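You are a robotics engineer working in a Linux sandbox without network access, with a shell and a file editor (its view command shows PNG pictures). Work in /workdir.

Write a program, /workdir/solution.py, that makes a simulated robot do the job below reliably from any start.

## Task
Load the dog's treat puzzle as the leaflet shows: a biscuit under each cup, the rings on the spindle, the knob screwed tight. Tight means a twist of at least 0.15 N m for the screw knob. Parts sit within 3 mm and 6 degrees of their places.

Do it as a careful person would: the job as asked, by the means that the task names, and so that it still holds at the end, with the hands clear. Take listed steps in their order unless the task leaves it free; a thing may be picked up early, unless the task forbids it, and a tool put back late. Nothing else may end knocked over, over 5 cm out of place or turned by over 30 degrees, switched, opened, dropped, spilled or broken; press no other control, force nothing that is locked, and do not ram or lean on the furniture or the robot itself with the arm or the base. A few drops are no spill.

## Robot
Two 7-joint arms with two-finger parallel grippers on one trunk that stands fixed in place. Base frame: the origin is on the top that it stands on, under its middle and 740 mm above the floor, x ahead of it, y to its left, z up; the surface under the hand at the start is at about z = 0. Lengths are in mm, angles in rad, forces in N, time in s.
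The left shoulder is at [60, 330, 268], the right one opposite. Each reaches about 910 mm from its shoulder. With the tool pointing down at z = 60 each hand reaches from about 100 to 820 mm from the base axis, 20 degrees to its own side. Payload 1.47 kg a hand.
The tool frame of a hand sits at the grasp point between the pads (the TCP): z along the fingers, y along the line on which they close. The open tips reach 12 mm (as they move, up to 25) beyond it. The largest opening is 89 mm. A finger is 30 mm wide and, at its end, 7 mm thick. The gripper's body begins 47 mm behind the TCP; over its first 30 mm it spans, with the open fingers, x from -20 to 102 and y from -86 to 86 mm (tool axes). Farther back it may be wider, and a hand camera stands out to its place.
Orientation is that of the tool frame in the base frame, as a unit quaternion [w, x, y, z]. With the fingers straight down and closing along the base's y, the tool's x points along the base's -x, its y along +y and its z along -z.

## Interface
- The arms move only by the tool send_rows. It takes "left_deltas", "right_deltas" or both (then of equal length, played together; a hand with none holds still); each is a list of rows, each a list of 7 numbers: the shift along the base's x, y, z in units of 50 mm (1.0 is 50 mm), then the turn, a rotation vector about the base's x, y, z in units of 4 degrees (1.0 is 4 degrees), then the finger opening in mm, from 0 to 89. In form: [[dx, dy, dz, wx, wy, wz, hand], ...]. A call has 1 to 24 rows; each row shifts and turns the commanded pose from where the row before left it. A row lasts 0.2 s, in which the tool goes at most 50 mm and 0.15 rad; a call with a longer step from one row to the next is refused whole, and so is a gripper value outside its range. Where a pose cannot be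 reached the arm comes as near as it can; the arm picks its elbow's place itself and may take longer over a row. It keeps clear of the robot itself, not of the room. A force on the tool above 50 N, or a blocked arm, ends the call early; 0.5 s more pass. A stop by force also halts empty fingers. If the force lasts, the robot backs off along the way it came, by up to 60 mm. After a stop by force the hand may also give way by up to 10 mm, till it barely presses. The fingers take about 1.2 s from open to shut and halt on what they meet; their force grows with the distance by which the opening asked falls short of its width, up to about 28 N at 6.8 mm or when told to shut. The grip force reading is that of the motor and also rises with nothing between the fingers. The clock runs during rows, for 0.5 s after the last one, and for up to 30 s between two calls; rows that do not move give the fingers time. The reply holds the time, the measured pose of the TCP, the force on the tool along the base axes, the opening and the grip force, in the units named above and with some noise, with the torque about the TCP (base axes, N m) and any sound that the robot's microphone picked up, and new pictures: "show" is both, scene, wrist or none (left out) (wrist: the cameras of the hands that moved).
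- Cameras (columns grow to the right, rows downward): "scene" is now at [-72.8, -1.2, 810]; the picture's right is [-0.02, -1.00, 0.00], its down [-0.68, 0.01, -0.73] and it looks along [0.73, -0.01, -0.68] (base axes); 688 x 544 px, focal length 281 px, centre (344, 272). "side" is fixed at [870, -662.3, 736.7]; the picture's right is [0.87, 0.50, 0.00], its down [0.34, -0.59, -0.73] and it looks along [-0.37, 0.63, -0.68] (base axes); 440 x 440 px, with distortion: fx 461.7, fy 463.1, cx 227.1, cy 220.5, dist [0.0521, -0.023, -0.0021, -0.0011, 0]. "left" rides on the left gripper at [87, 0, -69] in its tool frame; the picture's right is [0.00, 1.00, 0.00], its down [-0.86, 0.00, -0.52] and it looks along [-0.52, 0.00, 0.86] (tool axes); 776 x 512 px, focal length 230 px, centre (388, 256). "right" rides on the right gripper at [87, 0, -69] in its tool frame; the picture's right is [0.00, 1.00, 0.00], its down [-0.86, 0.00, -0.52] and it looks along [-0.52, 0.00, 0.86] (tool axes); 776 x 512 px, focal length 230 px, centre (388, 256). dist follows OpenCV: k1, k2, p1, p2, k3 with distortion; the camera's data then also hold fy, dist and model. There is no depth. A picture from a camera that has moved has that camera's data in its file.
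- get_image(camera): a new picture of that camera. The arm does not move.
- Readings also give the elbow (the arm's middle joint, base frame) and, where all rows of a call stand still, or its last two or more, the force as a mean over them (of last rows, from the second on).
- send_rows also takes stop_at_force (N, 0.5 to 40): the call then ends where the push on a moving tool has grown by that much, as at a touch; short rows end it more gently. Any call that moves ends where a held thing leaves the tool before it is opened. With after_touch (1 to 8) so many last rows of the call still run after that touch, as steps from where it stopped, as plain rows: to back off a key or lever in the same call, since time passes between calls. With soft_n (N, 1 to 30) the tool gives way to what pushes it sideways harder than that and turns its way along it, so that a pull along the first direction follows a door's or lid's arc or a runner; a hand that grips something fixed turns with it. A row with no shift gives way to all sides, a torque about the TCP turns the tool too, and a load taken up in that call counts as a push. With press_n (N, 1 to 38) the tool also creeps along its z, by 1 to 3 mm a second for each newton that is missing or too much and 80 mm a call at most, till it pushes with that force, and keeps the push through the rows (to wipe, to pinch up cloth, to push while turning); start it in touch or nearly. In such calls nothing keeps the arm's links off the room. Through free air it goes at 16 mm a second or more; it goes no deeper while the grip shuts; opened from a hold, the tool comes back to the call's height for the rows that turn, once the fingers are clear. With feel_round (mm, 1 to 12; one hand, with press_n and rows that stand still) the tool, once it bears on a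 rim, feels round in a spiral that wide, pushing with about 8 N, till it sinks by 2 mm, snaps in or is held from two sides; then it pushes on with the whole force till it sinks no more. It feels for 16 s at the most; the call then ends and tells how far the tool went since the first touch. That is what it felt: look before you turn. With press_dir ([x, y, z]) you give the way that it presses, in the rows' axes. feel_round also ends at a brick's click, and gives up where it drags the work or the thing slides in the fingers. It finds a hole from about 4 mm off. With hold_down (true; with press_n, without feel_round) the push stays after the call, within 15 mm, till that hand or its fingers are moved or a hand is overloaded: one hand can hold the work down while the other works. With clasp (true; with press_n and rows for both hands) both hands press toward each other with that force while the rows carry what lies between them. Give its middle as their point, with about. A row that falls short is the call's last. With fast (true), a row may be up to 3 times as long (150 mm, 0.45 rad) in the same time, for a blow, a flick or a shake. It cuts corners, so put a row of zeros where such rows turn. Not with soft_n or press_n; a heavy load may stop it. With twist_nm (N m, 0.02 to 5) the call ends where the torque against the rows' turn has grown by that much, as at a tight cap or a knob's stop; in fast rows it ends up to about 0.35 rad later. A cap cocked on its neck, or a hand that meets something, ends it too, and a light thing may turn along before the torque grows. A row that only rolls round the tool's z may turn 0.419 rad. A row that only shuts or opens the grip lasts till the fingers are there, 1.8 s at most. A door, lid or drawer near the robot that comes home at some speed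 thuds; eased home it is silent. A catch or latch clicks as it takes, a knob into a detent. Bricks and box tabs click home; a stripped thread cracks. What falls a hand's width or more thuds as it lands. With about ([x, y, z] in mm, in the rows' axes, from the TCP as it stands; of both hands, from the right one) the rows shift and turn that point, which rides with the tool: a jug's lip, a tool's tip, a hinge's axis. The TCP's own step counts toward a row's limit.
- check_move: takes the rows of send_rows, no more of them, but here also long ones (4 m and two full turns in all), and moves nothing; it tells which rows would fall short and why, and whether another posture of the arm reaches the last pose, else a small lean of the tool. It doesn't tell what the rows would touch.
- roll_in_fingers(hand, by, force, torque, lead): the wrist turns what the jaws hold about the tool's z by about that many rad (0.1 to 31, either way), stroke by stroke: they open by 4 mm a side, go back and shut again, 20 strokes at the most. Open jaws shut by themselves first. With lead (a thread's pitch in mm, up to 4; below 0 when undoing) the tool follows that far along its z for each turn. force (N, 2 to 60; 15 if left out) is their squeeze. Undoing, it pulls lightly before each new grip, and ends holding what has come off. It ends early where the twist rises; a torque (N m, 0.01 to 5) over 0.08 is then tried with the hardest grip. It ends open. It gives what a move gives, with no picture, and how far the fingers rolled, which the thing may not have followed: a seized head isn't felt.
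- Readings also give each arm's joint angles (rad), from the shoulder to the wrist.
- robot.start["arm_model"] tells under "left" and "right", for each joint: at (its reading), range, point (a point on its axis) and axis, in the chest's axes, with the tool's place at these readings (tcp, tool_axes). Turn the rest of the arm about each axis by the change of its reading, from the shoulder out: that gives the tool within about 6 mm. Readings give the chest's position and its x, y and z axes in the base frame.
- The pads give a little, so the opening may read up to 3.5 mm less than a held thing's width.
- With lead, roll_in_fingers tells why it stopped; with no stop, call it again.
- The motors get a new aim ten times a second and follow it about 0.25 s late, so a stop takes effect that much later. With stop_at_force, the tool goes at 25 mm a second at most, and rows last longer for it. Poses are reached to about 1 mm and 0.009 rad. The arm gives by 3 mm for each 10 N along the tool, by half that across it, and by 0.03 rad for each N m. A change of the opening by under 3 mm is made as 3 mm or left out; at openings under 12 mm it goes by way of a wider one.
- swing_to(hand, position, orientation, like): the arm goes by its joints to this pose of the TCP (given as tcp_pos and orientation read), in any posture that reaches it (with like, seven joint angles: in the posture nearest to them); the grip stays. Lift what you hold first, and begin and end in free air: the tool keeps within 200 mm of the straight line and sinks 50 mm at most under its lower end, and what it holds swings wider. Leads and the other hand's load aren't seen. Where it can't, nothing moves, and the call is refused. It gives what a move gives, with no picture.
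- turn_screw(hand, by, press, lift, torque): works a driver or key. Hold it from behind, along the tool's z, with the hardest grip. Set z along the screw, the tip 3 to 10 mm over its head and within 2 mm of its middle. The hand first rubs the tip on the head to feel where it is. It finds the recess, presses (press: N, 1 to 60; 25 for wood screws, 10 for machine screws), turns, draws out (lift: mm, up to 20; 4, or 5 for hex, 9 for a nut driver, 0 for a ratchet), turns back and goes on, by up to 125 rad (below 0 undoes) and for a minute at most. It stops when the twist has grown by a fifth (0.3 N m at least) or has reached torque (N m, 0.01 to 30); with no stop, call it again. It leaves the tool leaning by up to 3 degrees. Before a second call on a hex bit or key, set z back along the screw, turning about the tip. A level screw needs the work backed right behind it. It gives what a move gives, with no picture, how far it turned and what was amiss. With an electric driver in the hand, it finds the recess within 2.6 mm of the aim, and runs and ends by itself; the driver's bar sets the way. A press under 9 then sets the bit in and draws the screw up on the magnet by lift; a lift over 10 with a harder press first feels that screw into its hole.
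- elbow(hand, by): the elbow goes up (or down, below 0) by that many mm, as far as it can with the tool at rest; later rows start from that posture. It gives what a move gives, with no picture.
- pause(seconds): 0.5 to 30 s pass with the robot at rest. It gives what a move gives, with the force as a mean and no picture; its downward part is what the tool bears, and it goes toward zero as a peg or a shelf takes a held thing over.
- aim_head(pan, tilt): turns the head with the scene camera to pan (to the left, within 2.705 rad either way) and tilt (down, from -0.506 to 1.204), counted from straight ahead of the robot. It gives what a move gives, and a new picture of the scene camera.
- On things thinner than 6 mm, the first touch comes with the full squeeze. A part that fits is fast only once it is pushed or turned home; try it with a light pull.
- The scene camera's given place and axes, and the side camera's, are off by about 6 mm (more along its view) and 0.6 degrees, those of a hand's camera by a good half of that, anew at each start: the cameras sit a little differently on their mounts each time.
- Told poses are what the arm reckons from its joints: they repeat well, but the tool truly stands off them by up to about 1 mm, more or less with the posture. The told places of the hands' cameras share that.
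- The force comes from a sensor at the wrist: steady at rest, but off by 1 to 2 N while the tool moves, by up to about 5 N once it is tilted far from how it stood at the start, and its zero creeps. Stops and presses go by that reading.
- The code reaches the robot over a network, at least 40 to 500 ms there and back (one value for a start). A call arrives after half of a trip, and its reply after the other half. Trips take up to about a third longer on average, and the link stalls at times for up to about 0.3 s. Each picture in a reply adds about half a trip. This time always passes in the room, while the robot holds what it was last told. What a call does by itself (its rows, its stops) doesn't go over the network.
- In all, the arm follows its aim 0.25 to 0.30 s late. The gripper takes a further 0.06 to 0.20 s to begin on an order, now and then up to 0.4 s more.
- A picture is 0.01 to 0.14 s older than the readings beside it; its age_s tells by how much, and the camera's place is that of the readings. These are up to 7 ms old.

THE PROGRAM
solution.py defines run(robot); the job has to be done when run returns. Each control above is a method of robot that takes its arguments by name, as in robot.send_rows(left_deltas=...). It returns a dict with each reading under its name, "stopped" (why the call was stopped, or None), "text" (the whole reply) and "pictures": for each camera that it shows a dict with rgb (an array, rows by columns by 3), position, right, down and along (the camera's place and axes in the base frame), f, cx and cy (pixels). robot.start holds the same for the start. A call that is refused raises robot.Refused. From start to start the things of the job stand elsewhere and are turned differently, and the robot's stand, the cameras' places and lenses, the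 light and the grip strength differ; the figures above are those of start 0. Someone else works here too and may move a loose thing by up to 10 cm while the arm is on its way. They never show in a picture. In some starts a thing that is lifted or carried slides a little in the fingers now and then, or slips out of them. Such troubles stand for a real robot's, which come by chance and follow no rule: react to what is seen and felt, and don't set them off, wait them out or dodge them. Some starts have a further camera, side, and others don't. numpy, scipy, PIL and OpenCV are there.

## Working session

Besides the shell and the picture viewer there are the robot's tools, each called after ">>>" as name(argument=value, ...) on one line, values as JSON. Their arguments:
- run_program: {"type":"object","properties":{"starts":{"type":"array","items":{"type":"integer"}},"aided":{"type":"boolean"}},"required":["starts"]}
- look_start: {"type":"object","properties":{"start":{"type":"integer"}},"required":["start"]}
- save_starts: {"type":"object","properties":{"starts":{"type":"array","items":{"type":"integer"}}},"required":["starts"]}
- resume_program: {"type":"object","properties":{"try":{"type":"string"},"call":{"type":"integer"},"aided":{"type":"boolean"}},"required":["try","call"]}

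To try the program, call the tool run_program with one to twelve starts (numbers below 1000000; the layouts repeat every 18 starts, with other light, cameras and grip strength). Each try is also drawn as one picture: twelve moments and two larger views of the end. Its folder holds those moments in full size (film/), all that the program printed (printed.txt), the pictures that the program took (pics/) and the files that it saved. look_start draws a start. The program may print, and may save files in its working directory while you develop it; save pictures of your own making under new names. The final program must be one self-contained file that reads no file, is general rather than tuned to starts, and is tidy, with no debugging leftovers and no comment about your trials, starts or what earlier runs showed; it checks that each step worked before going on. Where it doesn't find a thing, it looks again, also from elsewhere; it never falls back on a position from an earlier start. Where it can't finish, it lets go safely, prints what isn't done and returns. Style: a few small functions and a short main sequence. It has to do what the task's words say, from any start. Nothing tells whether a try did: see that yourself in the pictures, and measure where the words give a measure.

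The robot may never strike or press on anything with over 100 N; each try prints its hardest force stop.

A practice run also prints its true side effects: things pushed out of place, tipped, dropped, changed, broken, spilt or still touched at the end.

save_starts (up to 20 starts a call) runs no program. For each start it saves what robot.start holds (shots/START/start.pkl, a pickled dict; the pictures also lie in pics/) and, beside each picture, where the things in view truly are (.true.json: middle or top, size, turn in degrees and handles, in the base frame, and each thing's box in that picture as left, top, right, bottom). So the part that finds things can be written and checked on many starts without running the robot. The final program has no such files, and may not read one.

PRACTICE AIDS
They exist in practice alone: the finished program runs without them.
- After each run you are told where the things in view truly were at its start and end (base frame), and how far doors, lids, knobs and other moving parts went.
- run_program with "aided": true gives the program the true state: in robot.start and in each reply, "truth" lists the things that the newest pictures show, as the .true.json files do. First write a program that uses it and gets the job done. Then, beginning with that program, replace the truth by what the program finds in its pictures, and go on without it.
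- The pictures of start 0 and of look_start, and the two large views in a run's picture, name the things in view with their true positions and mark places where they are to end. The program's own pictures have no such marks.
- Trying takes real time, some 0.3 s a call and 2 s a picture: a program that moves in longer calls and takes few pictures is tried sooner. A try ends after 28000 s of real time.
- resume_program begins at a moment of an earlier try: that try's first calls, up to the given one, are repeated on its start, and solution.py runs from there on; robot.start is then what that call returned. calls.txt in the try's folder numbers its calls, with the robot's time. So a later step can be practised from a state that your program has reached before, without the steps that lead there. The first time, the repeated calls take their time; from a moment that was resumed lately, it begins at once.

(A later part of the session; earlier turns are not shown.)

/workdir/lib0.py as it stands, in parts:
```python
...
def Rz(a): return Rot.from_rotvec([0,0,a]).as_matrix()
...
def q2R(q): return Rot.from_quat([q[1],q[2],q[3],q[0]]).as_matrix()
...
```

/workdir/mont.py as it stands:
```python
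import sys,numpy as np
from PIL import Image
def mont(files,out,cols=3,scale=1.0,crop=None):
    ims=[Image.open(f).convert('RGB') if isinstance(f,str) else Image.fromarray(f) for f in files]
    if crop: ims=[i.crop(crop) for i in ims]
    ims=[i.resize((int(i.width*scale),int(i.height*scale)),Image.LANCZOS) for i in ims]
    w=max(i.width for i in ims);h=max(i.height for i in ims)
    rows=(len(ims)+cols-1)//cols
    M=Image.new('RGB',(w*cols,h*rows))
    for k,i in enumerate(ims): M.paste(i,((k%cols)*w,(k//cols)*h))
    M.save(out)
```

View /workdir/view/a.png

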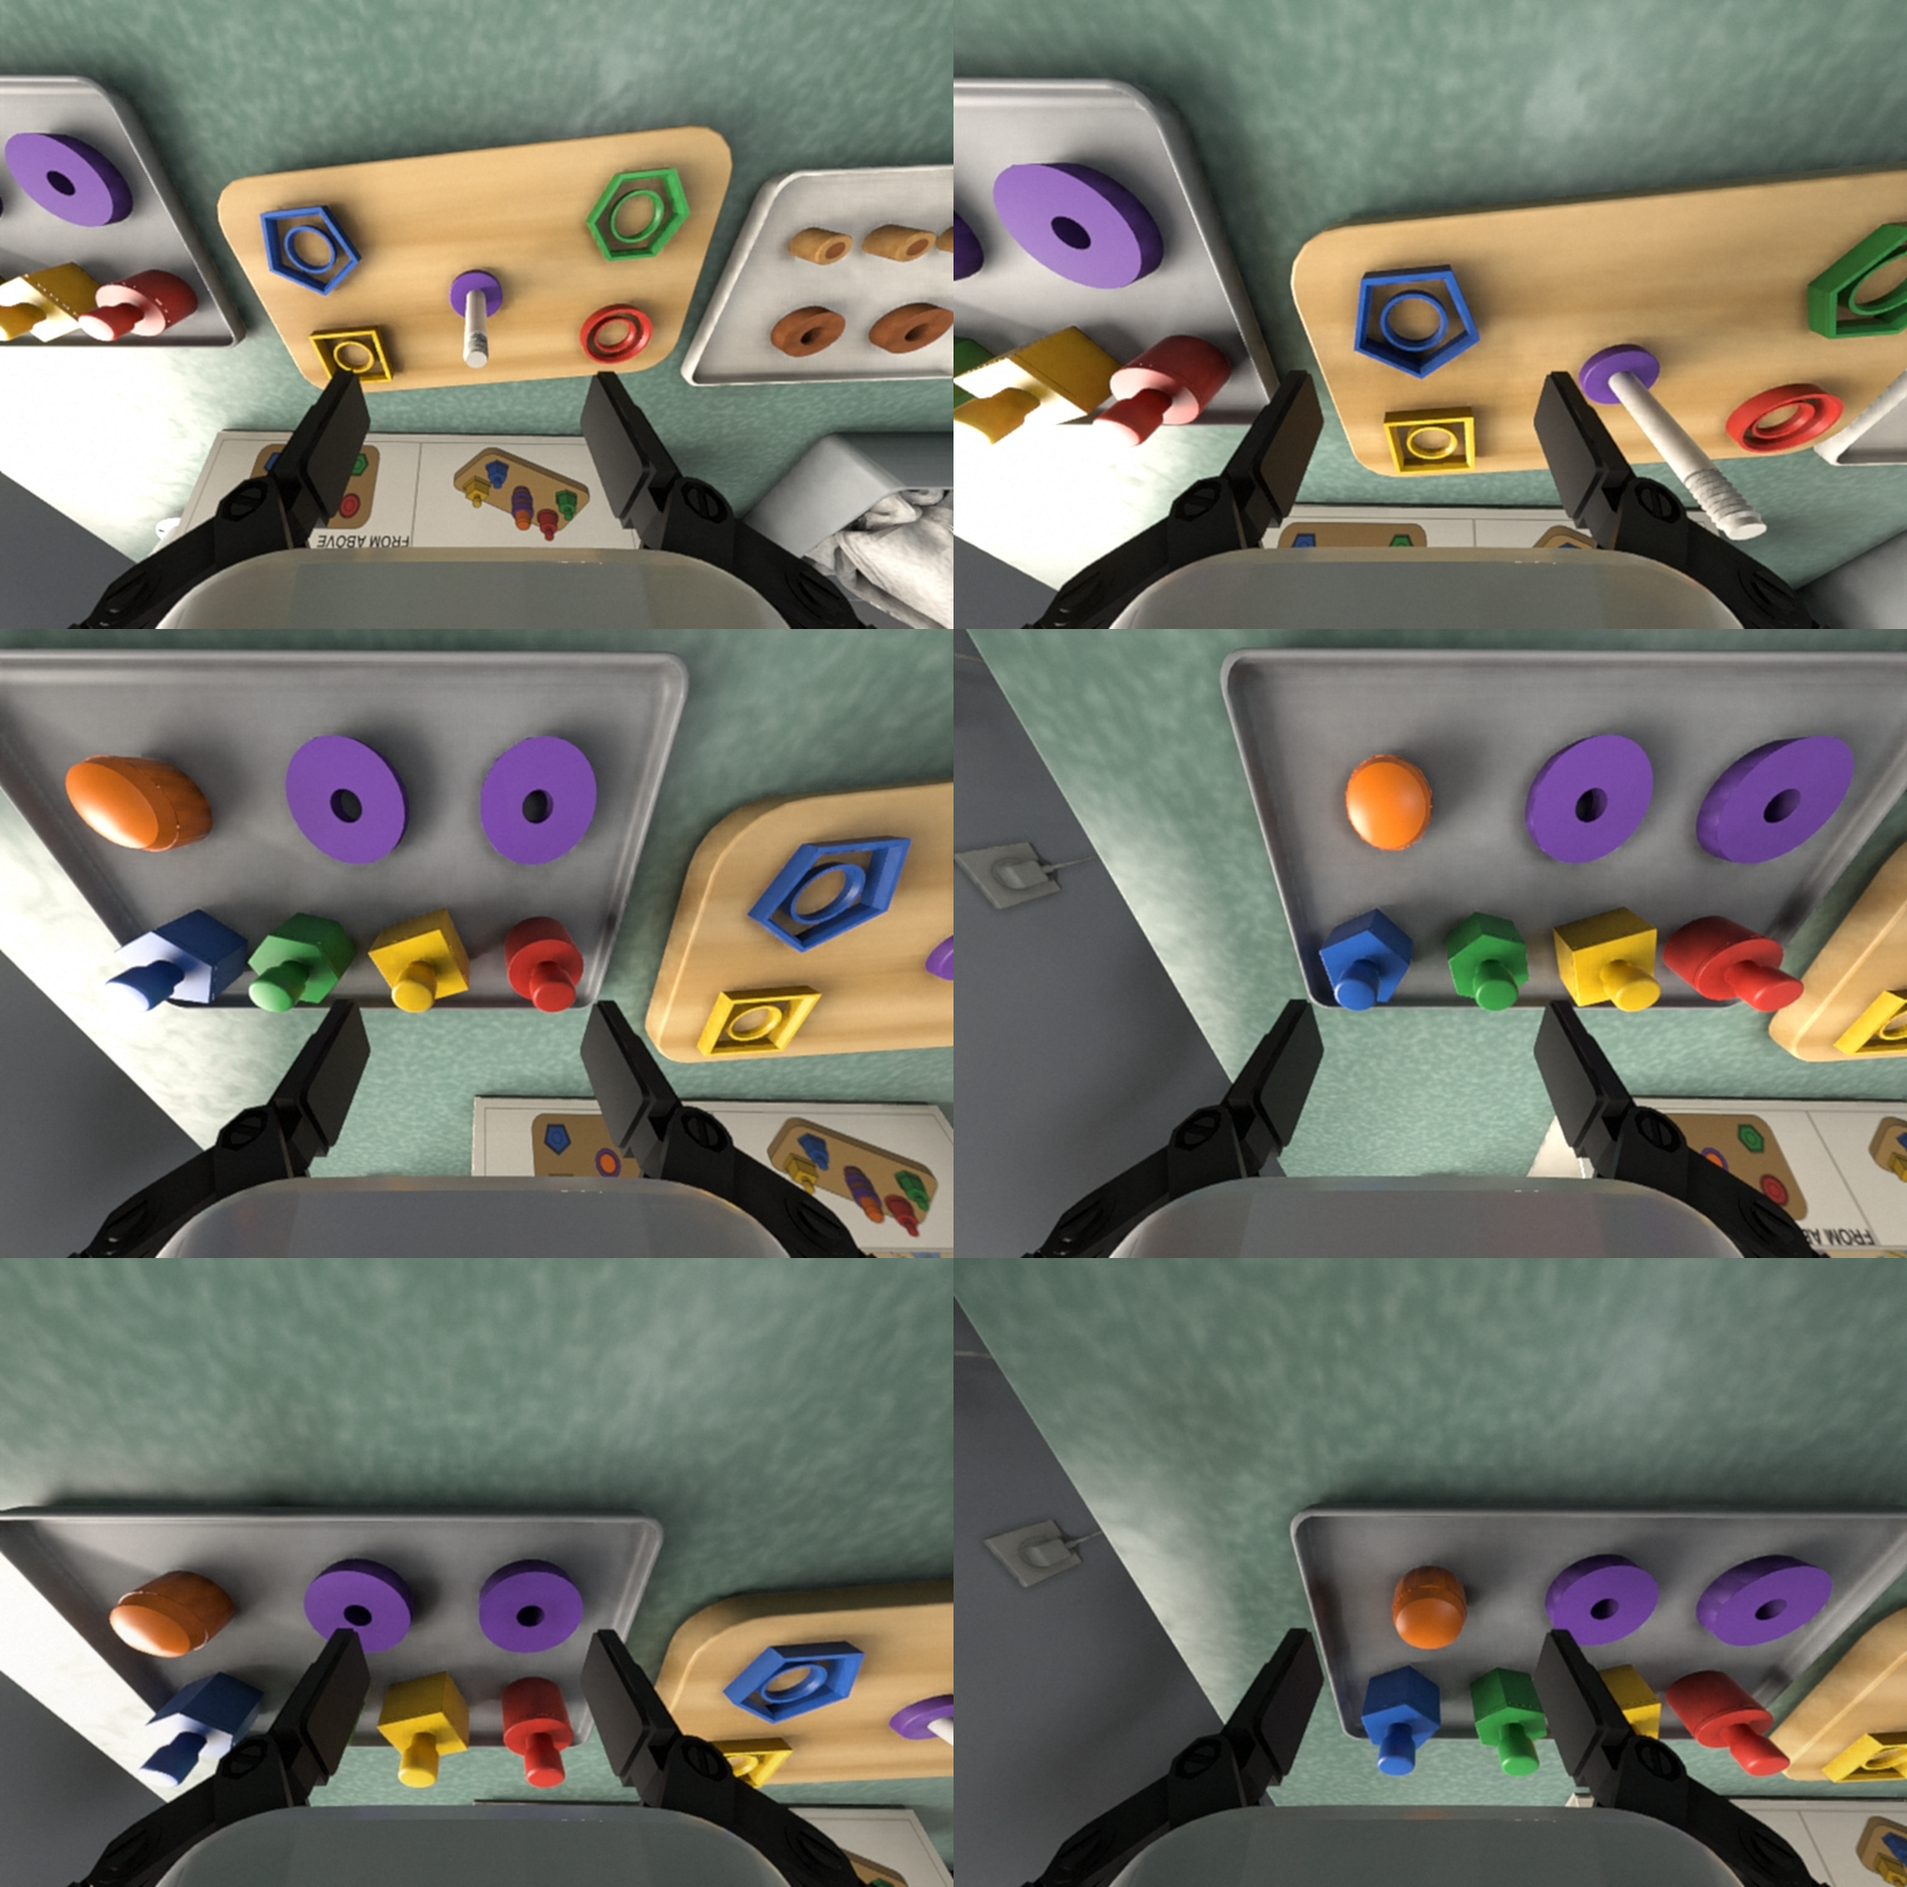

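View /workdir/view/b.png

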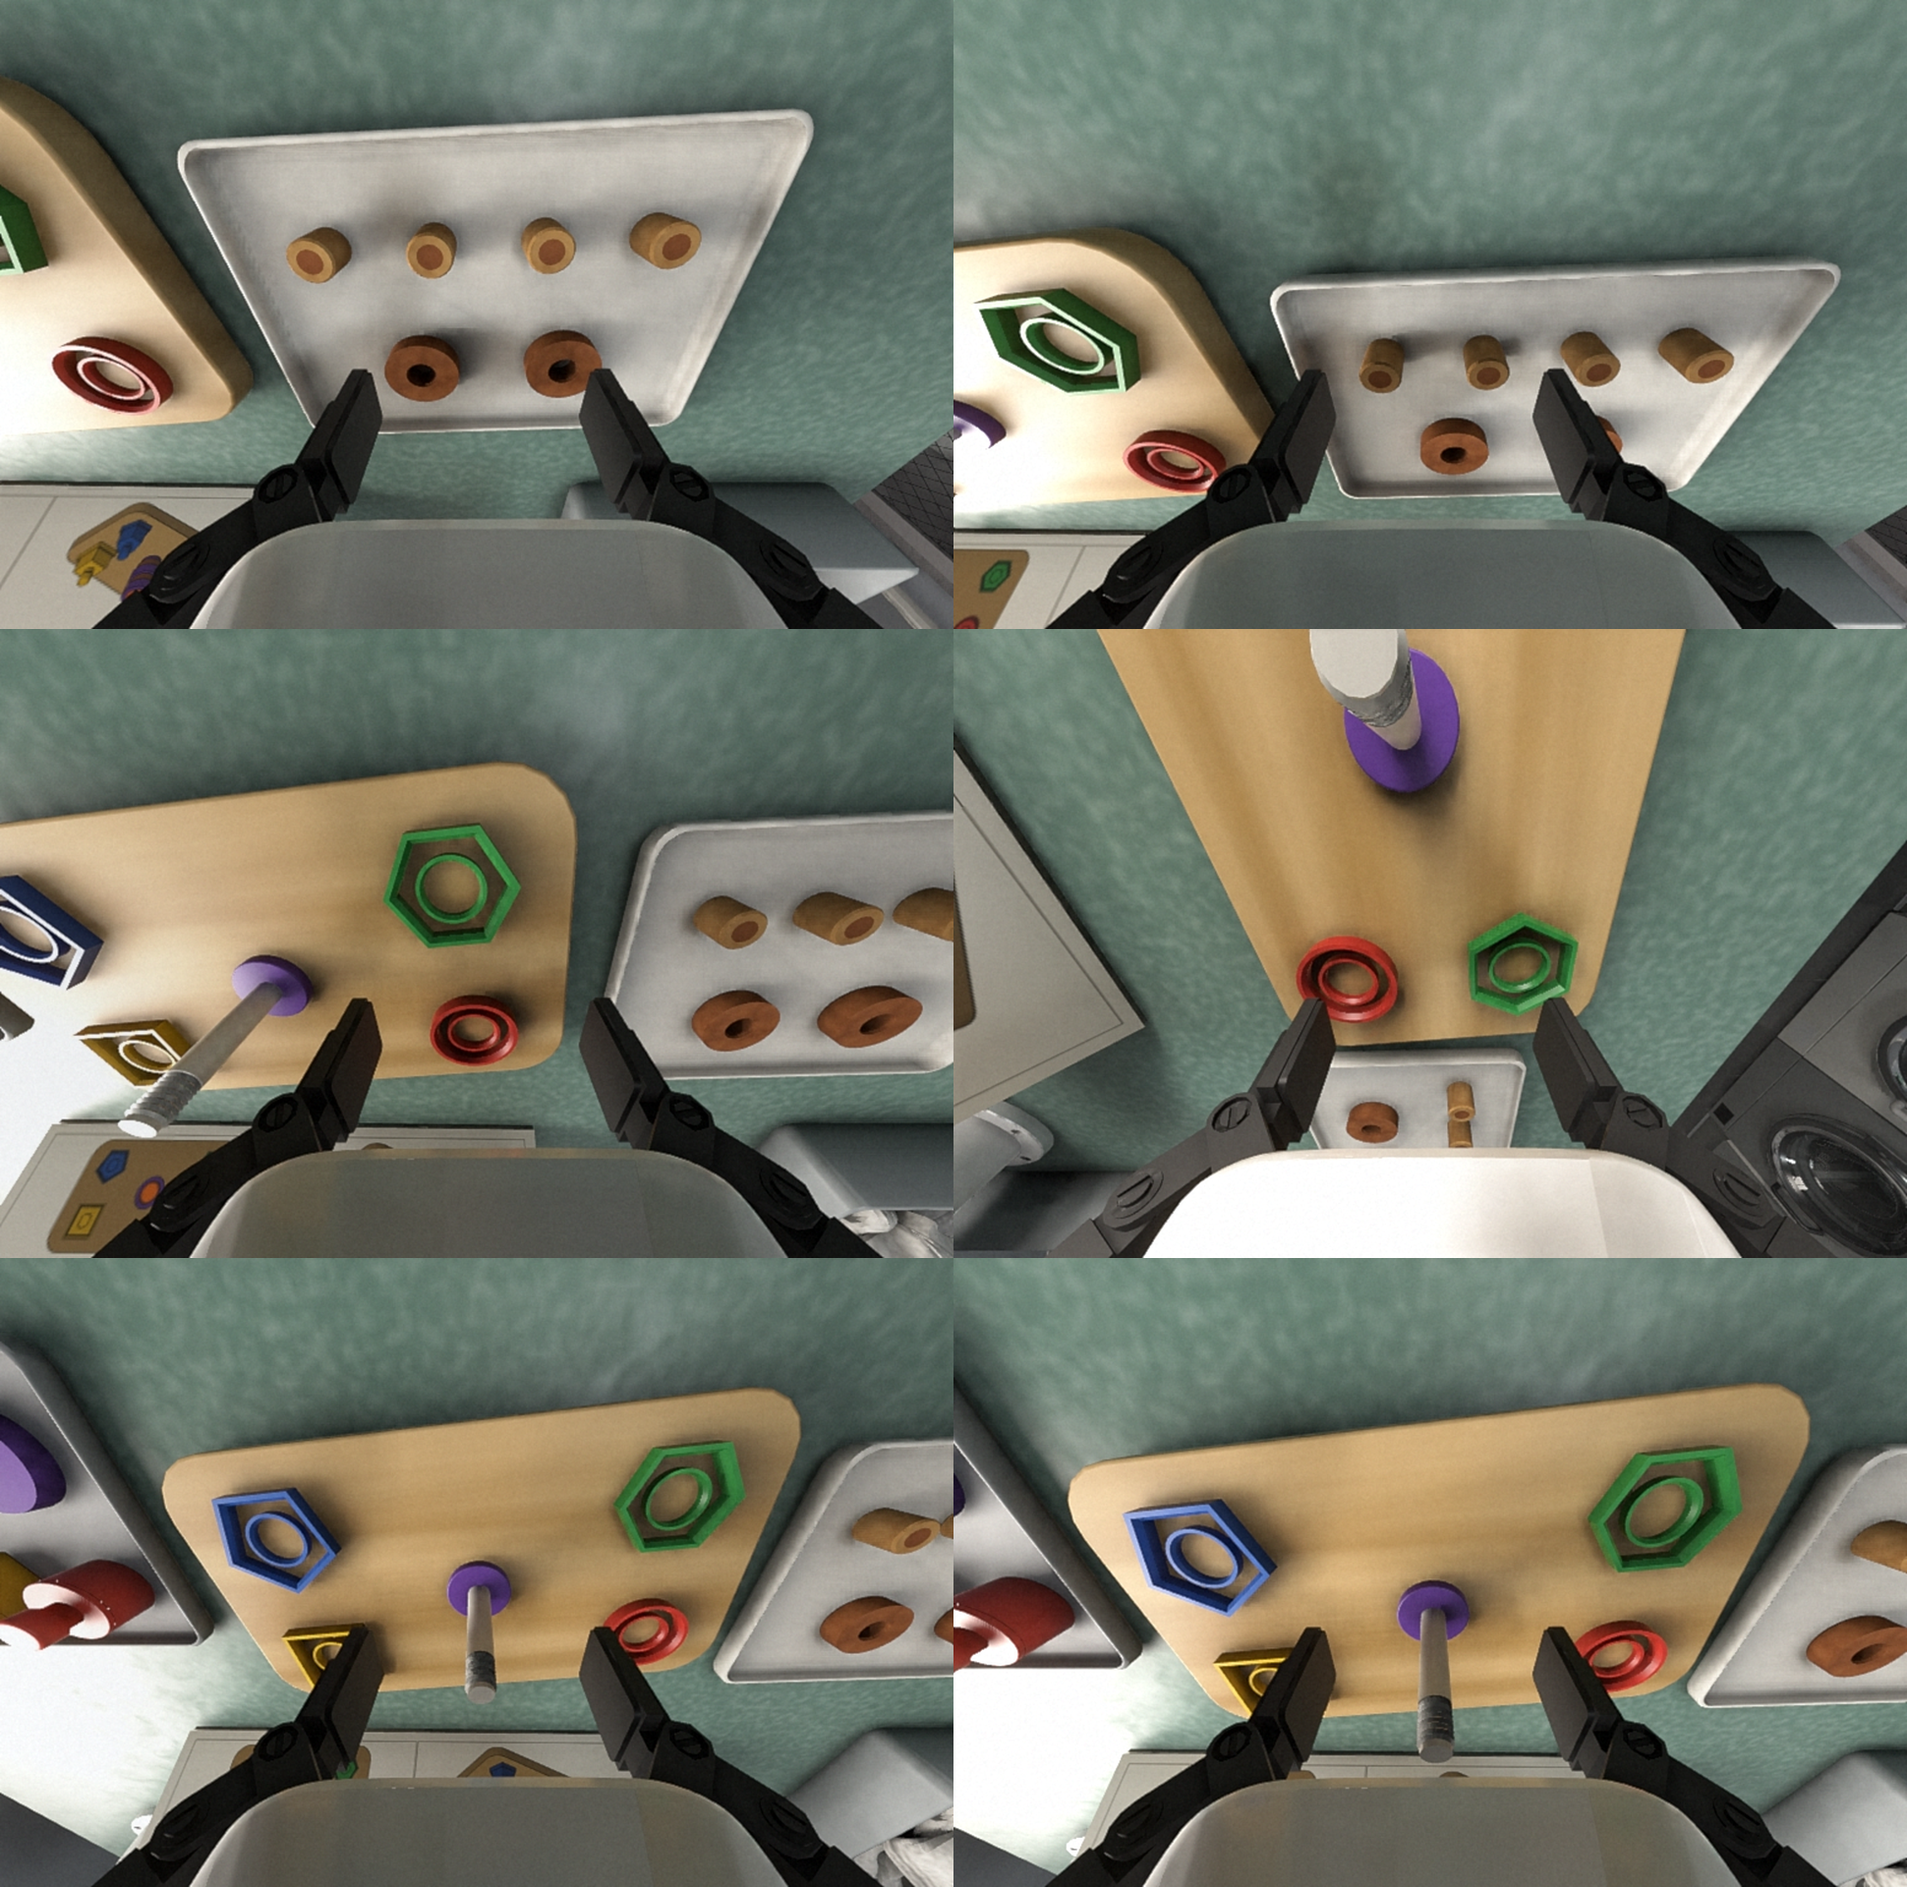

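```bash
cd /workdir; python3 - <<'E'
from lib0 import *
np.set_printoptions(precision=3,suppress=True,linewidth=200)
for i in range(0,36,2):
    st=pickle.load(open(f'runs/003_start2/s{i:02d}.pkl','rb'))
    for k,p in st['pictures'].items():
        R=q2R(st[k+'_orientation']);t=np.array(st[k+'_tcp_pos'])
        print(i,k,R.T@(p['position']-t),R.T@p['right'],R.T@p['along'],p['age_s'],t)
print(st['text'])
E
```

```text
0 left [ 86.402   0.827 -68.4  ] [ 0.001  1.    -0.002] [-0.517  0.002  0.856] 0.1 [479.4   0.3 199.8]
2 left [ 86.972  -1.136 -68.455] [0. 1. 0.] [-0.518 -0.     0.855] 0.097 [439.6 -39.5 140.2]
4 left [ 86.11   -1.226 -68.14 ] [ 0.001  1.    -0.   ] [-0.517  0.     0.856] 0.117 [457.8 -54.5 125.5]
6 left [ 86.147  -0.869 -68.117] [0.001 1.    0.001] [-0.519 -0.     0.855] 0.11 [469.6  40.1  60. ]
8 left [ 86.677  -0.789 -68.556] [-0.001  1.     0.001] [-0.518 -0.002  0.856] 0.1 [429.5  39.9  59.9]
10 left [ 85.795  -0.258 -68.558] [-0.001  1.     0.001] [-0.517 -0.001  0.856] 0.094 [449.6 220.3  99.9]
12 left [ 87.197  -1.049 -68.4  ] [0.001 1.    0.001] [-0.516 -0.     0.856] 0.097 [449.5 335.1  80.6]
14 left [ 86.398   1.21  -68.398] [-0.  1.  0.] [-0.517 -0.     0.856] 0.117 [489.7 334.9  80.5]
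16 left [ 86.624  -1.074 -68.647] [0. 1. 0.] [-0.515  0.     0.857] 0.101 [525.1 209.7  80.9]
18 left [ 86.797  -1.374 -68.4  ] [0.001 1.    0.   ] [-0.517  0.     0.856] 0.088 [525.  351.6  80.5]
20 left [ 85.698  -0.012 -68.079] [-0.001  1.     0.   ] [-0.519 -0.001  0.855] 0.116 [525.1 352.   80.6]
22 right [ 86.999   0.453 -68.401] [ 0.     1.    -0.002] [-0.516  0.002  0.856] 0.11 [ 480.1 -350.4   60.2]
24 right [ 86.601  -0.664 -68.499] [-0.  1.  0.] [-0.516 -0.001  0.857] 0.094 [ 491.5 -304.1   45.1]
26 right [ 87.139  -0.763 -68.724] [-0.     1.     0.001] [-0.518 -0.001  0.855] 0.097 [ 459.5 -150.5  129.6]
28 right [ 87.139  -0.12  -68.412] [-0.001  1.     0.   ] [-0.518 -0.001  0.855] 0.096 [ 429.6 -159.9   60.3]
30 right [ 86.777  -0.589 -68.755] [-0.     1.     0.001] [-0.517 -0.001  0.856] 0.112 [ 469.7 -160.   130.8]
32 right [ 87.075  -0.289 -68.353] [-0.     1.     0.001] [-0.517 -0.     0.856] 0.109 [457.2 -54.7  80.5]
34 right [ 87.204  -0.113 -68.967] [0.001 1.    0.   ] [-0.516  0.     0.857] 0.102 [457.4 -55.3  59.7]
clock: 125.2
left_tcp_pos: [449.4, 329.6, 250.1]
left_orientation: [-0.001, 0.709, -0.705, 0.001]
left_contact_force: [-0.2, -0.2, -0.2]
left_mean force: [-0.16, -0.13, -0.11]
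left_moment: [0.02, -0.02, 0.0]
left_width: 88.8
left_grasp_force: 0.1
left_joint angles: [-0.422, -0.307, 0.382, 2.267, 0.124, 1.162, -1.672]
left_elbow: [29.2, 295.0, 561.9]
right_tcp_pos: [457.4, -55.3, 59.7]
right_orientation: [0.001, 0.924, 0.383, 0.0]
right_contact_force: [0.3, -0.4, 0.1]
right_mean force: [0.23, -0.32, 0.02]
right_moment: [0.04, 0.04, 0.0]
right_width: 88.8
right_grasp_force: 0.1
right_joint angles: [2.71, -0.625, -2.051, 2.136, -0.766, 0.848, 0.351]
right_elbow: [253.0, -366.9, 492.1]
right joints allow a turn about the tool's z of: [2.967, -3.665]
chest position: [0.1, 0.0, 268.0]
chest axes: [[1.0, 0.0, 0.0], [0.0, 1.0, 0.0], [0.0, 0.0, 1.0]]
head pan, tilt: [0.019, 0.948]
```

```bash
cd /workdir; cat > rect.py <<'E'
from lib0 import *
import cv2
from mont import mont
def pic(i,run='003_start2'):
    r=pickle.load(open(f'runs/{run}/s{i:02d}.pkl','rb')); return list(r['pictures'].values())[0]
def proj(p,X):
    d=X-p['position']; z=d@p['along']
    return np.stack([p['f']*(d@p['right'])/z+p['cx'],p['f']*(d@p['down'])/z+p['cy']],-1)
def rect(p,c,yaw,z,hx,hy,s):
    U,V=np.meshgrid(np.arange(-hx*s,hx*s)/s,-np.arange(-hy*s,hy*s)/s)
    X=np.stack([U,V,0*U+z],-1)@Rz(np.radians(yaw)).T+[c[0],c[1],0]
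    uv=proj(p,X).astype('f4')-0.5
    im=cv2.remap(p['rgb'],uv[...,0],uv[...,1],cv2.INTER_CUBIC)
    for x in range(-hx//10*10,hx,10):
        for y in range(-hy//10*10,hy,10):
            cv2.circle(im,(int((x+hx)*s),int((hy-y)*s)),2 if x%50==0 and y%50==0 else 1,(0,0,0),-1)
    return im
if __name__=='__main__':
    mont([rect(pic(i),(458,-55),96,z,160,90,3) for i,z in ((3,25),(32,25),(1,25),(0,25))],'view/a.png',2,0.8)
E
python3 rect.py
```

```text
(no output)
```

View /workdir/view/a.png

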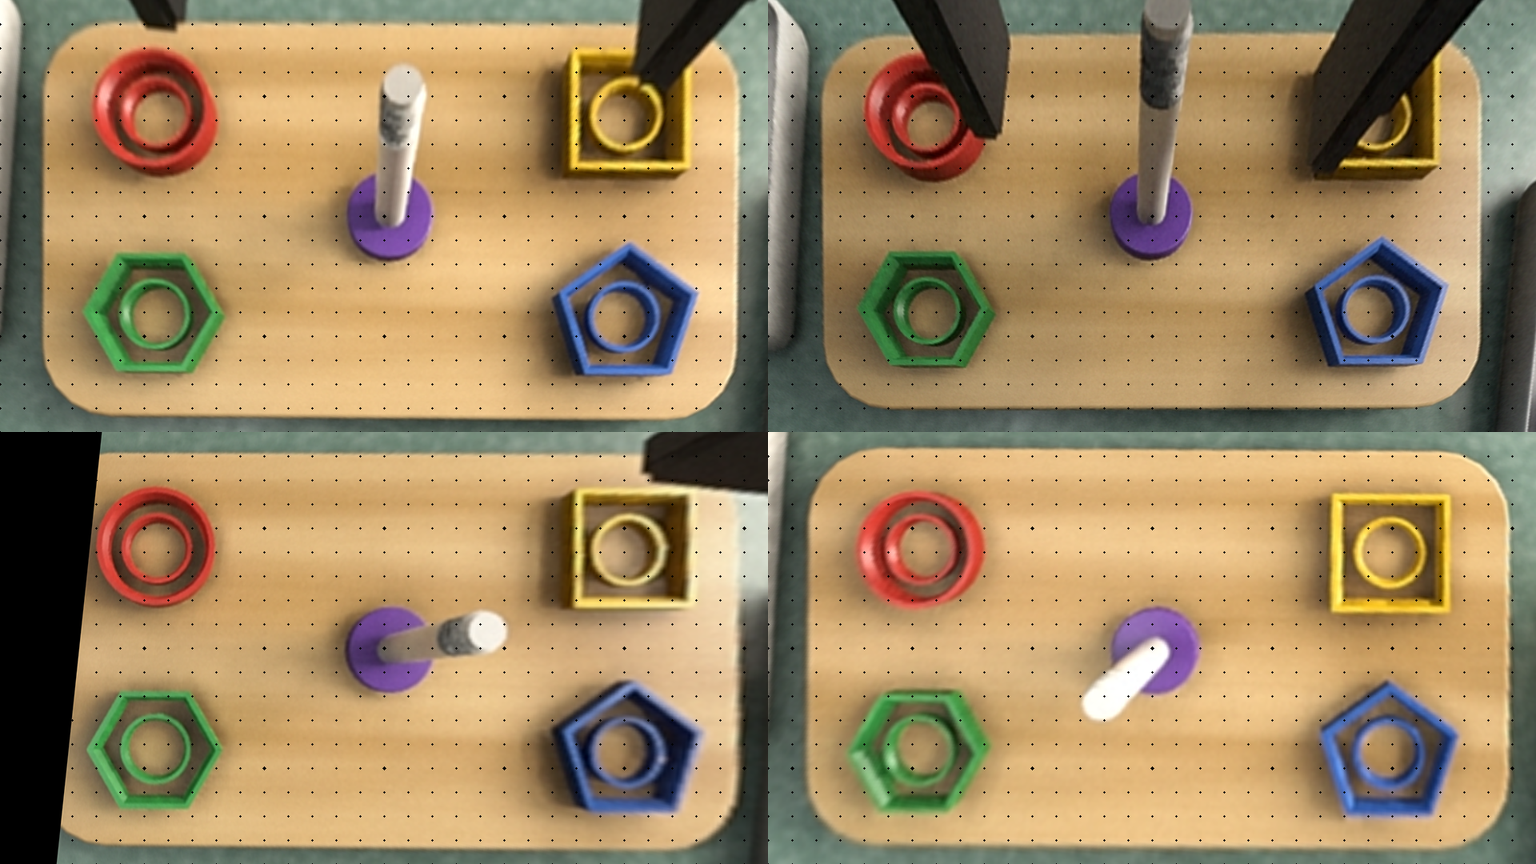

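```bash
cd /workdir; cat > vis0.py <<'E'
import numpy as np, cv2, pickle
from collections import namedtuple
from scipy.spatial.transform import Rotation
MOUNT_AT=np.array([86.6,0,-68.6]); _s=0.5172; _c=np.sqrt(1-_s*_s)
MOUNT_R=np.array([[0,1,0],[-_c,0,-_s],[-_s,0,_c]]).T
def pose(R=np.eye(3),p=(0,0,0)):
    T=np.eye(4);T[:3,:3]=R;T[:3,3]=p;return T
def turn(v): return Rotation.from_rotvec(v).as_matrix()
def step(d): return pose(turn(d[3:6]),d[:3])
def flat(x,y,z,yaw): return pose(turn([0,0,yaw]),(x,y,z))
def apply(T,P): return P@T[:3,:3].T+T[:3,3]
inv=np.linalg.inv
MOUNT=pose(MOUNT_R,MOUNT_AT)
Solid=namedtuple('Solid','z0 z1 r0 r1 bore sides phase x y',defaults=(0,0,0.,0.,0.))
class View:
    def __init__(s,p):
        s.rgb=p['rgb'];s.f=p['f'];s.c=np.array([p['cx'],p['cy']])-0.5
        R=np.array([p['right'],p['down'],p['along']]).T
        u,_,v=np.linalg.svd(R)
        s.told=pose(u@v,p['position']);s.tool=s.told@inv(MOUNT)
        lab=cv2.GaussianBlur(s.rgb.astype('f4'),(0,0),0.7)
        lab=cv2.cvtColor(lab/255,cv2.COLOR_RGB2Lab)
        s.lab=lab
        s.gx=cv2.Scharr(lab,-1,1,0)/32;s.gy=cv2.Scharr(lab,-1,0,1)/32
    def project(s,P): return s.f*P[...,:2]/np.maximum(P[...,2:],1)+s.c
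def radius(b,P):
    x,y=P[...,0]-b.x,P[...,1]-b.y
    r=np.hypot(x,y)
    if b.sides:
        w=2*np.pi/b.sides
        r=r*np.cos((np.arctan2(y,x)-b.phase+w/2)%w-w/2)
    return r
def inside(shape,P,m=0.1):
    hit=np.zeros(P.shape[:-1],bool)
    for b in shape:
        ok=(P[...,2]>b.z0+m)&(P[...,2]<b.z1-m)
        Q=P[ok];r=radius(b,Q)
        hit[ok]|=(r<b.r0+(b.r1-b.r0)*(Q[:,2]-b.z0)/(b.z1-b.z0)-m)&(r>b.bore+m if b.bore else True)
    return hit
def edges(shape,eye,N=48,NV=8):
    Ps,Ts=[],[]
    for b in shape:
        c=np.array([b.x,b.y,0])
        a=b.phase+(np.arange(N)+.5)*2*np.pi/N
        if b.sides:
            w=2*np.pi/b.sides;k=np.arange(b.sides*10);an=b.phase+(k//10)*w;u=((k%10)-4.5)/5.5*np.tan(w/2)
        else: an=a;u=0*a
        n=np.stack([np.cos(an),np.sin(an),0*an],1);t=np.stack([-np.sin(an),np.cos(an),0*an],1)
        for r,z in [(b.r0,b.z0),(b.r1,b.z1)]+([(b.bore,b.z0),(b.bore,b.z1)] if b.bore else []):
            Ps.append(c+r*(n+u[:,None]*t)+[0,0,z]);Ts.append(t)
        if b.sides: av=b.phase+(np.arange(b.sides)+.5)*w;g=1/np.cos(w/2)
        else:
            d=eye-c;slope=(b.r1-b.r0)/(b.z1-b.z0)
            q=np.arccos(np.clip((b.r0+slope*(d[2]-b.z0))/np.hypot(d[0],d[1]),-1,1))
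            av=np.arctan2(d[1],d[0])+np.array([q,-q]);g=1
        nv=max(1,int((b.z1-b.z0)/2.5+0.3))
        for x in av:
            n=np.array([np.cos(x),np.sin(x),0])*g
            p0=c+b.r0*n+[0,0,b.z0];p1=c+b.r1*n+[0,0,b.z1]
            Ps.append(p0+((np.arange(nv)+.5)/nv)[:,None]*(p1-p0));Ts.append(np.tile((p1-p0)/np.linalg.norm(p1-p0),(nv,1)))
    return np.vstack(Ps),np.vstack(Ts)
RAY=np.concatenate([np.arange(0.5,15,0.8),np.arange(15,110,3.)])
def visible(shape,P,eye):
    d=eye-P;d/=np.linalg.norm(d,axis=1)[:,None]
    return ~inside(shape,P[:,None]+RAY[:,None]*d[:,None]).any(1)
def sample(img,uv):
    uv=uv.astype('f4');return cv2.remap(img,uv[...,0],uv[...,1],cv2.INTER_LINEAR)
def normals(view,P,T):
    uv=view.project(P);t=view.project(P+0.1*T)-uv;t/=np.linalg.norm(t,axis=1)[:,None]+1e-9
    return uv,np.stack([-t[:,1],t[:,0]],1)
def measure(view,uv,n,reach):
    o=np.arange(-reach-.5,reach+.51,0.5);t=np.stack([n[:,1],-n[:,0]],1)
    g=0
    for k in(-1,0,1):
        Q=(uv+k*t)[:,None]+o[:,None]*n[:,None]
        g=g+sample(view.gx,Q)*n[:,None,None,0]+sample(view.gy,Q)*n[:,None,None,1]
    g=np.linalg.norm(g,axis=2)/3
    a,b,c=g[:,:-2],g[:,1:-1],g[:,2:]
    sc=np.where((b>=a)&(b>c),b*np.exp(-0.5*(o[1:-1]/reach*1.5)**2),0)
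    i=sc.argmax(1);k=np.arange(len(i));a,b,c=a[k,i],b[k,i],c[k,i]
    off=o[1:-1][i]+0.25*(a-c)/np.minimum(a-2*b+c,-1e-6)
    ok=sc[k,i]>0
    return np.where(ok,off,0),np.where(ok,b,0)
def overlay(view,items,scale=3,crop=None):
    im=cv2.resize(view.rgb,None,fx=scale,fy=scale,interpolation=cv2.INTER_CUBIC)
    al=[]
    for shape,C in items:
        eye=inv(C)[:3,3];P,T=edges(shape,eye);v=visible(shape,P,eye)
        uv=(view.project(apply(C,P[v]))+.5)*scale;al.append(uv)
        for u in uv:
            if abs(u).max()<1e4: cv2.circle(im,(int(u[0]),int(u[1])),1,(0,255,255),-1)
    if crop:
        c=np.median(np.vstack(al),0).astype(int)
        im=cv2.getRectSubPix(im,(crop,crop),(int(c[0]),int(c[1])))
    return im
E
cat > geo.py <<'E'
from vis0 import *
from rect import pic
from mont import mont
from scipy.optimize import least_squares
D=np.radians
G=dict(top=18,sx=100,sy=43,wh=8,wo=24,wi=21,ih=5,io=14,ii=12,fr=17,fh=5,sr=6,sh=91,
  ca=19.5,ch=28,k0=7.5,k1=9,kh=46,k2=7.5, mr=10,mh=20,mi=5.5, rr=21,rh=12,ri=7,cr=25,crh=12,ci=7,
  nr=18,n1=18,n2=16.5,n3=25,n0=18)
POLY={'red':(0,0,-1,1),'yellow':(4,0,1,1),'green':(6,D(30),-1,-1),'blue':(5,D(-90),1,-1)}
def shapes(G):
    g=type('g',(),G);S={}
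    b=[]
    for n,ph,sx,sy in POLY.values():
        b+=[Solid(g.top,g.top+g.wh,g.wo,g.wo,g.wi,n,ph,sx*g.sx,sy*g.sy),Solid(g.top,g.top+g.ih,g.io,g.io,g.ii,0,0,sx*g.sx,sy*g.sy)]
    b+=[Solid(g.top,g.top+g.fh,g.fr,g.fr),Solid(g.top+g.fh,g.sh,g.sr,g.sr)]
    S['board']=b
    for k,(n,ph,_,_) in POLY.items(): S[k]=[Solid(0,g.ch,g.ca,g.ca,0,n,ph),Solid(g.ch,g.kh,g.k0,g.k1),Solid(g.kh,48,g.k1,g.k2)]
    S['marrow']=[Solid(0,g.mh,g.mr,g.mr,g.mi)];S['ring']=[Solid(0,g.rh,g.rr,g.rr,g.ri)];S['chew']=[Solid(0,g.crh,g.cr,g.cr,g.ci)]
    S['knob']=[Solid(0,g.n1,g.n0,g.nr),Solid(g.n1,g.n3,g.n2+1,g.n2)]
    return S
OBJ=[('board',458,-55,0,96),('red',450,174,4,90),('yellow',450,239,4,110),('green',450,304,4,75),('blue',448,368,4,115),
 ('chew',526,184,4,0),('chew',526,266,4,0),('knob',526,352,4,0),('marrow',491,-279,4,0),('marrow',493,-329,4,0),('marrow',495,-379,4,0),('marrow',497,-429,4,0),('ring',423,-397,4,0),('ring',420,-317,4,0)]
if __name__=='__main__':
    S=shapes(G)
    V=View(pic(12));V2=View(pic(19));V3=View(pic(24))
    ims=[]
    for v,ks in((V,(2,3,4,7)),(V2,(2,3,4,7)),(V3,(8,13)),(View(pic(17)),(5,7))):
        for k in ks:
            o=OBJ[k];ims.append(overlay(v,[(S[o[0]],inv(v.told)@flat(*o[1:4],D(o[4])))],3,330))
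    mont(ims,'view/a.png',4)
E
python3 geo.py
```

```text
(no output)
```

View /workdir/view/a.png

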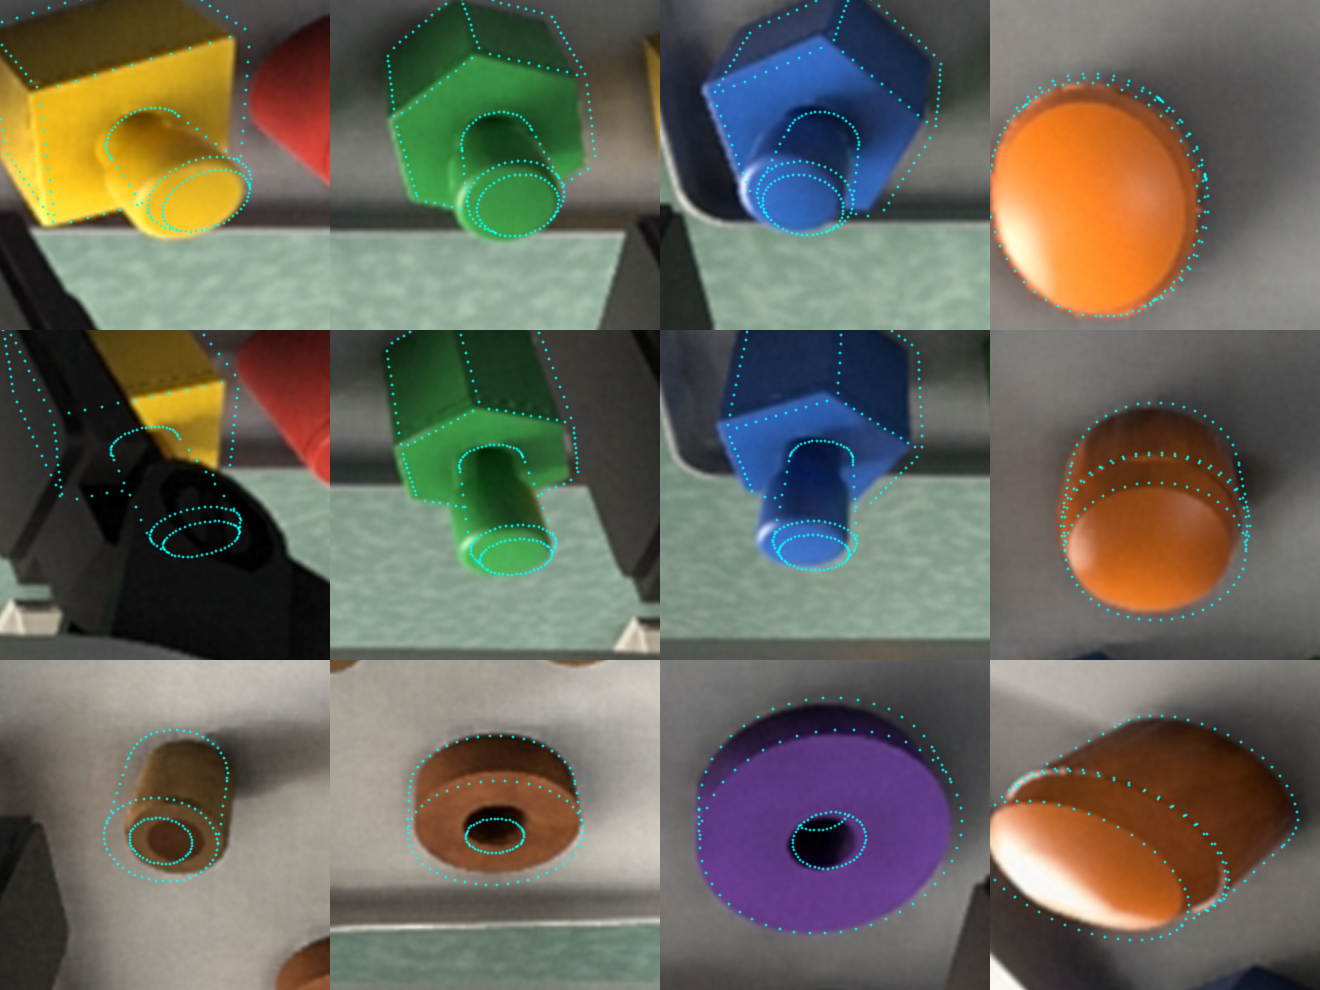

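```bash
cd /workdir; cat > geofit.py <<'E'
from geo import *
import scipy.sparse as sp
np.set_printoptions(precision=2,suppress=True,linewidth=200)
ids=[i for i in range(36)]
VS={i:View(pic(i)) for i in ids}
hand={i:0 if i<=20 else 1 for i in ids}
def gripmask(v,h):
    m=np.zeros(v.rgb.shape[:2],'u1')
    pts=np.array([[0,512],[40,500],[170,400],[215,370],[268,294],[296,294],[316,335],[312,360],[280,418],[500,418],[465,360],[465,335],[474,294],[504,294],[555,370],[610,400],[740,500],[776,512]])
    cv2.fillPoly(m,[pts],1);return m
MASK=gripmask(VS[0],0)
G.update(n0=16.5,nr=17.5,n1=19,n2=15.5,n3=25,k0=7,k1=8.8,ri=7.5,mr=9.7)
keys=list(G); 
x0=dict(G=np.array([G[k] for k in keys],float),cam=np.zeros((2,7)),obj=np.array([[*o[1:4],D(o[4])] for o in OBJ],float),vw=np.zeros((36,3)))
x={k:v.copy() for k,v in x0.items()}
def chain(x,i,k):
    v=VS[i];T=v.told.copy();T[:3,3]+=x['vw'][i]
    return inv(T@step(x['cam'][hand[i]]))@flat(*x['obj'][k])
def pr(v,x,i,P): return v.c+(v.project(P)-v.c)*(1+x['cam'][hand[i],6])
off={};n=0
for k in x: off[k]=n;n+=x[k].size
sig=dict(G=np.full(len(keys),2.),cam=np.tile([3,3,3,.006,.006,.006,1e-5],2),obj=np.tile([.3,.3,.2,D(.3)],len(OBJ)),vw=np.full(36*3,.3))
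sig['G'][keys.index('sh')]=.3
sg=np.concatenate([sig[k] for k in x])
for it,reach in enumerate([6,5,4,4,3,3,2,2,2,1.5,1.5,1.5,1.5,1.5]):
    H=np.diag(1/sg**2);b=-np.concatenate([(x[k]-x0[k]).ravel() for k in x])/sg**2
    Gd=dict(zip(keys,x['G']));S=shapes(Gd)
    Sp=[shapes({**Gd,k:Gd[k]+1e-3}) for k in keys]
    res=[]
    for i in ids:
        v=VS[i]
        for k,o in enumerate(OBJ):
            C=chain(x,i,k);eye=inv(C)[:3,3]
            if C[2,3]<20 or (np.linalg.norm(eye)>260 and k): continue
            P,T=edges(S[o[0]],eye);Pc=apply(C,P)
            uv,nn=normals(v,Pc,T@C[:3,:3].T);uv=pr(v,x,i,Pc)
            ok=(uv[:,0]>8)&(uv[:,0]<768)&(uv[:,1]>8)&(uv[:,1]<504)&(Pc[:,2]>20)
            ok[ok]=MASK[uv[ok,1].astype(int),uv[ok,0].astype(int)]==0
            if ok.sum()<20: continue
            ok[ok]=visible(S[o[0]],P[ok],eye)
            if ok.sum()<20: continue
            uv,nn=uv[ok],nn[ok]
            d,g=measure(v,uv,nn,reach)
            w=np.minimum(g/5,1)**2/(1+(d/(0.35*reach))**2)**2
            res.append(d[g>4])
            cols=[];J=[]
            for grp,idx in (('cam',hand[i]),('obj',k),('vw',i)):
                for j in range(x[grp].shape[1]):
                    x[grp][idx,j]+=1e-5
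                    J.append(((pr(v,x,i,apply(chain(x,i,k),P[ok]))-uv)*nn).sum(1)/1e-5);cols.append(off[grp]+idx*x[grp].shape[1]+j)
                    x[grp][idx,j]-=1e-5
            if it>=3:
              for j in range(len(keys)):
                if Sp[j][o[0]]!=S[o[0]]:
                    P2=edges(Sp[j][o[0]],eye)[0]
                    if len(P2)==len(P):
                        J.append(((pr(v,x,i,apply(C,P2[ok]))-uv)*nn).sum(1)/1e-3);cols.append(j)
            J=np.array(J).T;w=w/4
            H[np.ix_(cols,cols)]+=J.T@(J*w[:,None]);b[cols]+=J.T@(w*d)
    dx=np.linalg.solve(H,b)
    for k in x: x[k]+=dx[off[k]:off[k]+x[k].size].reshape(x[k].shape)
    r=np.concatenate(res);print(it,len(r),np.median(abs(r)))
print({k:round(float(v),2) for k,v in zip(keys,x['G'])})
print(x['cam']*[1,1,1,57.3,57.3,57.3,100]);print(((x['obj']-x0['obj'])*[1,1,1,57.3]).T);print(x['vw'].T)
pickle.dump((keys,x),open('geo.pkl','wb'))
S=shapes(dict(zip(keys,x['G'])));ims=[]
for i,k in((12,2),(19,3),(19,4),(19,7),(24,8),(24,13),(17,5),(17,7)):
    ims.append(overlay(VS[i],[(S[OBJ[k][0]],chain(x,i,k))],3,330))
for i,k,sl in((7,0,slice(6,8)),(29,0,slice(4,6)),(29,0,slice(0,2)),(33,0,slice(8,10))):
    ims.append(overlay(VS[i],[(S['board'][sl],chain(x,i,k))],3,330))
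mont(ims,'view/a.png',4)
E
time python3 geofit.py
```

```text
0 40011 1.8753972051587493
1 39160 1.5624761034149124
2 37594 1.3312510351117905
3 37840 1.2800337338321426
4 35663 0.9679969176548012
5 36096 0.9189213470880324
6 31937 0.7038112433955388
7 32061 0.6927477726315852
8 32266 0.6849152746795861
9 28890 0.5638590495474411
10 29164 0.5624485337132048
11 29244 0.5620982540357911
12 29328 0.5609528012022605
13 29677 0.5529190138553055
{'top': 19.02, 'sx': 99.87, 'sy': 42.82, 'wh': 7.58, 'wo': 23.83, 'wi': 21.0, 'ih': 4.65, 'io': 14.27, 'ii': 12.31, 'fr': 17.08, 'fh': 5.57, 'sr': 5.52, 'sh': 91.2, 'ca': 19.39, 'ch': 27.73, 'k0': 7.14, 'k1': 8.96, 'kh': 47.69, 'k2': 8.84, 'mr': 9.07, 'mh': 19.81, 'mi': 5.72, 'rr': 20.88, 'rh': 10.91, 'ri': 7.9, 'cr': 24.59, 'crh': 11.6, 'ci': 6.35, 'nr': 17.74, 'n1': 17.16, 'n2': 15.05, 'n3': 23.83, 'n0': 17.39}
[[ 0.12 -0.07 -0.92  0.22  0.21 -0.26  0.  ]
 [-0.82 -0.26 -1.88  0.02  0.13 -0.   -0.  ]]
[[ 0.25 -0.2  -0.13 -0.13  1.27 -0.28 -0.25 -0.23  0.1   0.11  0.08  0.08 -0.03 -0.06]
 [ 0.12  0.6   0.48  0.41  0.87  0.37  0.29  0.32  0.13 -0.01  0.02  0.06  0.05  0.03]
 [ 0.1  -0.11 -0.07 -0.01 -0.04  0.07  0.1  -0.04 -0.02  0.04 -0.02 -0.02  0.   -0.01]
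 [ 0.11  0.   -0.01 -0.    0.04  0.   -0.   -0.    0.   -0.    0.   -0.   -0.    0.  ]]
[[-0.05  0.14 -0.03 -0.04 -0.14 -0.11  0.07  0.04  0.07  0.2   0.16 -0.06 -0.28  0.1   0.02  0.05 -0.12 -0.09 -0.21 -0.15  0.07 -0.24 -0.22  0.05 -0.02 -0.   -0.01  0.1  -0.16  0.36  0.05 -0.12
  -0.01  0.02 -0.11  0.07]
 [-0.23 -0.04 -0.22 -0.16  0.06 -0.02 -0.02  0.01 -0.08 -0.14 -0.19 -0.32 -0.22 -0.42 -0.37 -0.35 -0.1  -0.06 -0.21 -0.15 -0.25 -0.09 -0.02  0.04 -0.01 -0.11  0.07 -0.35  0.   -0.02  0.03 -0.
   0.14  0.23 -0.33  0.17]
 [ 0.04 -0.12 -0.02  0.09 -0.13 -0.03 -0.02 -0.21 -0.17 -0.13 -0.16  0.05  0.27 -0.11  0.21 -0.11  0.03  0.08  0.23  0.19  0.   -0.22 -0.01  0.06  0.16 -0.1   0.03 -0.17  0.02  0.19 -0.01  0.06
  -0.   -0.11  0.21 -0.09]]
real	0m15.857s
user	0m20.265s
sys	0m0.600s
```

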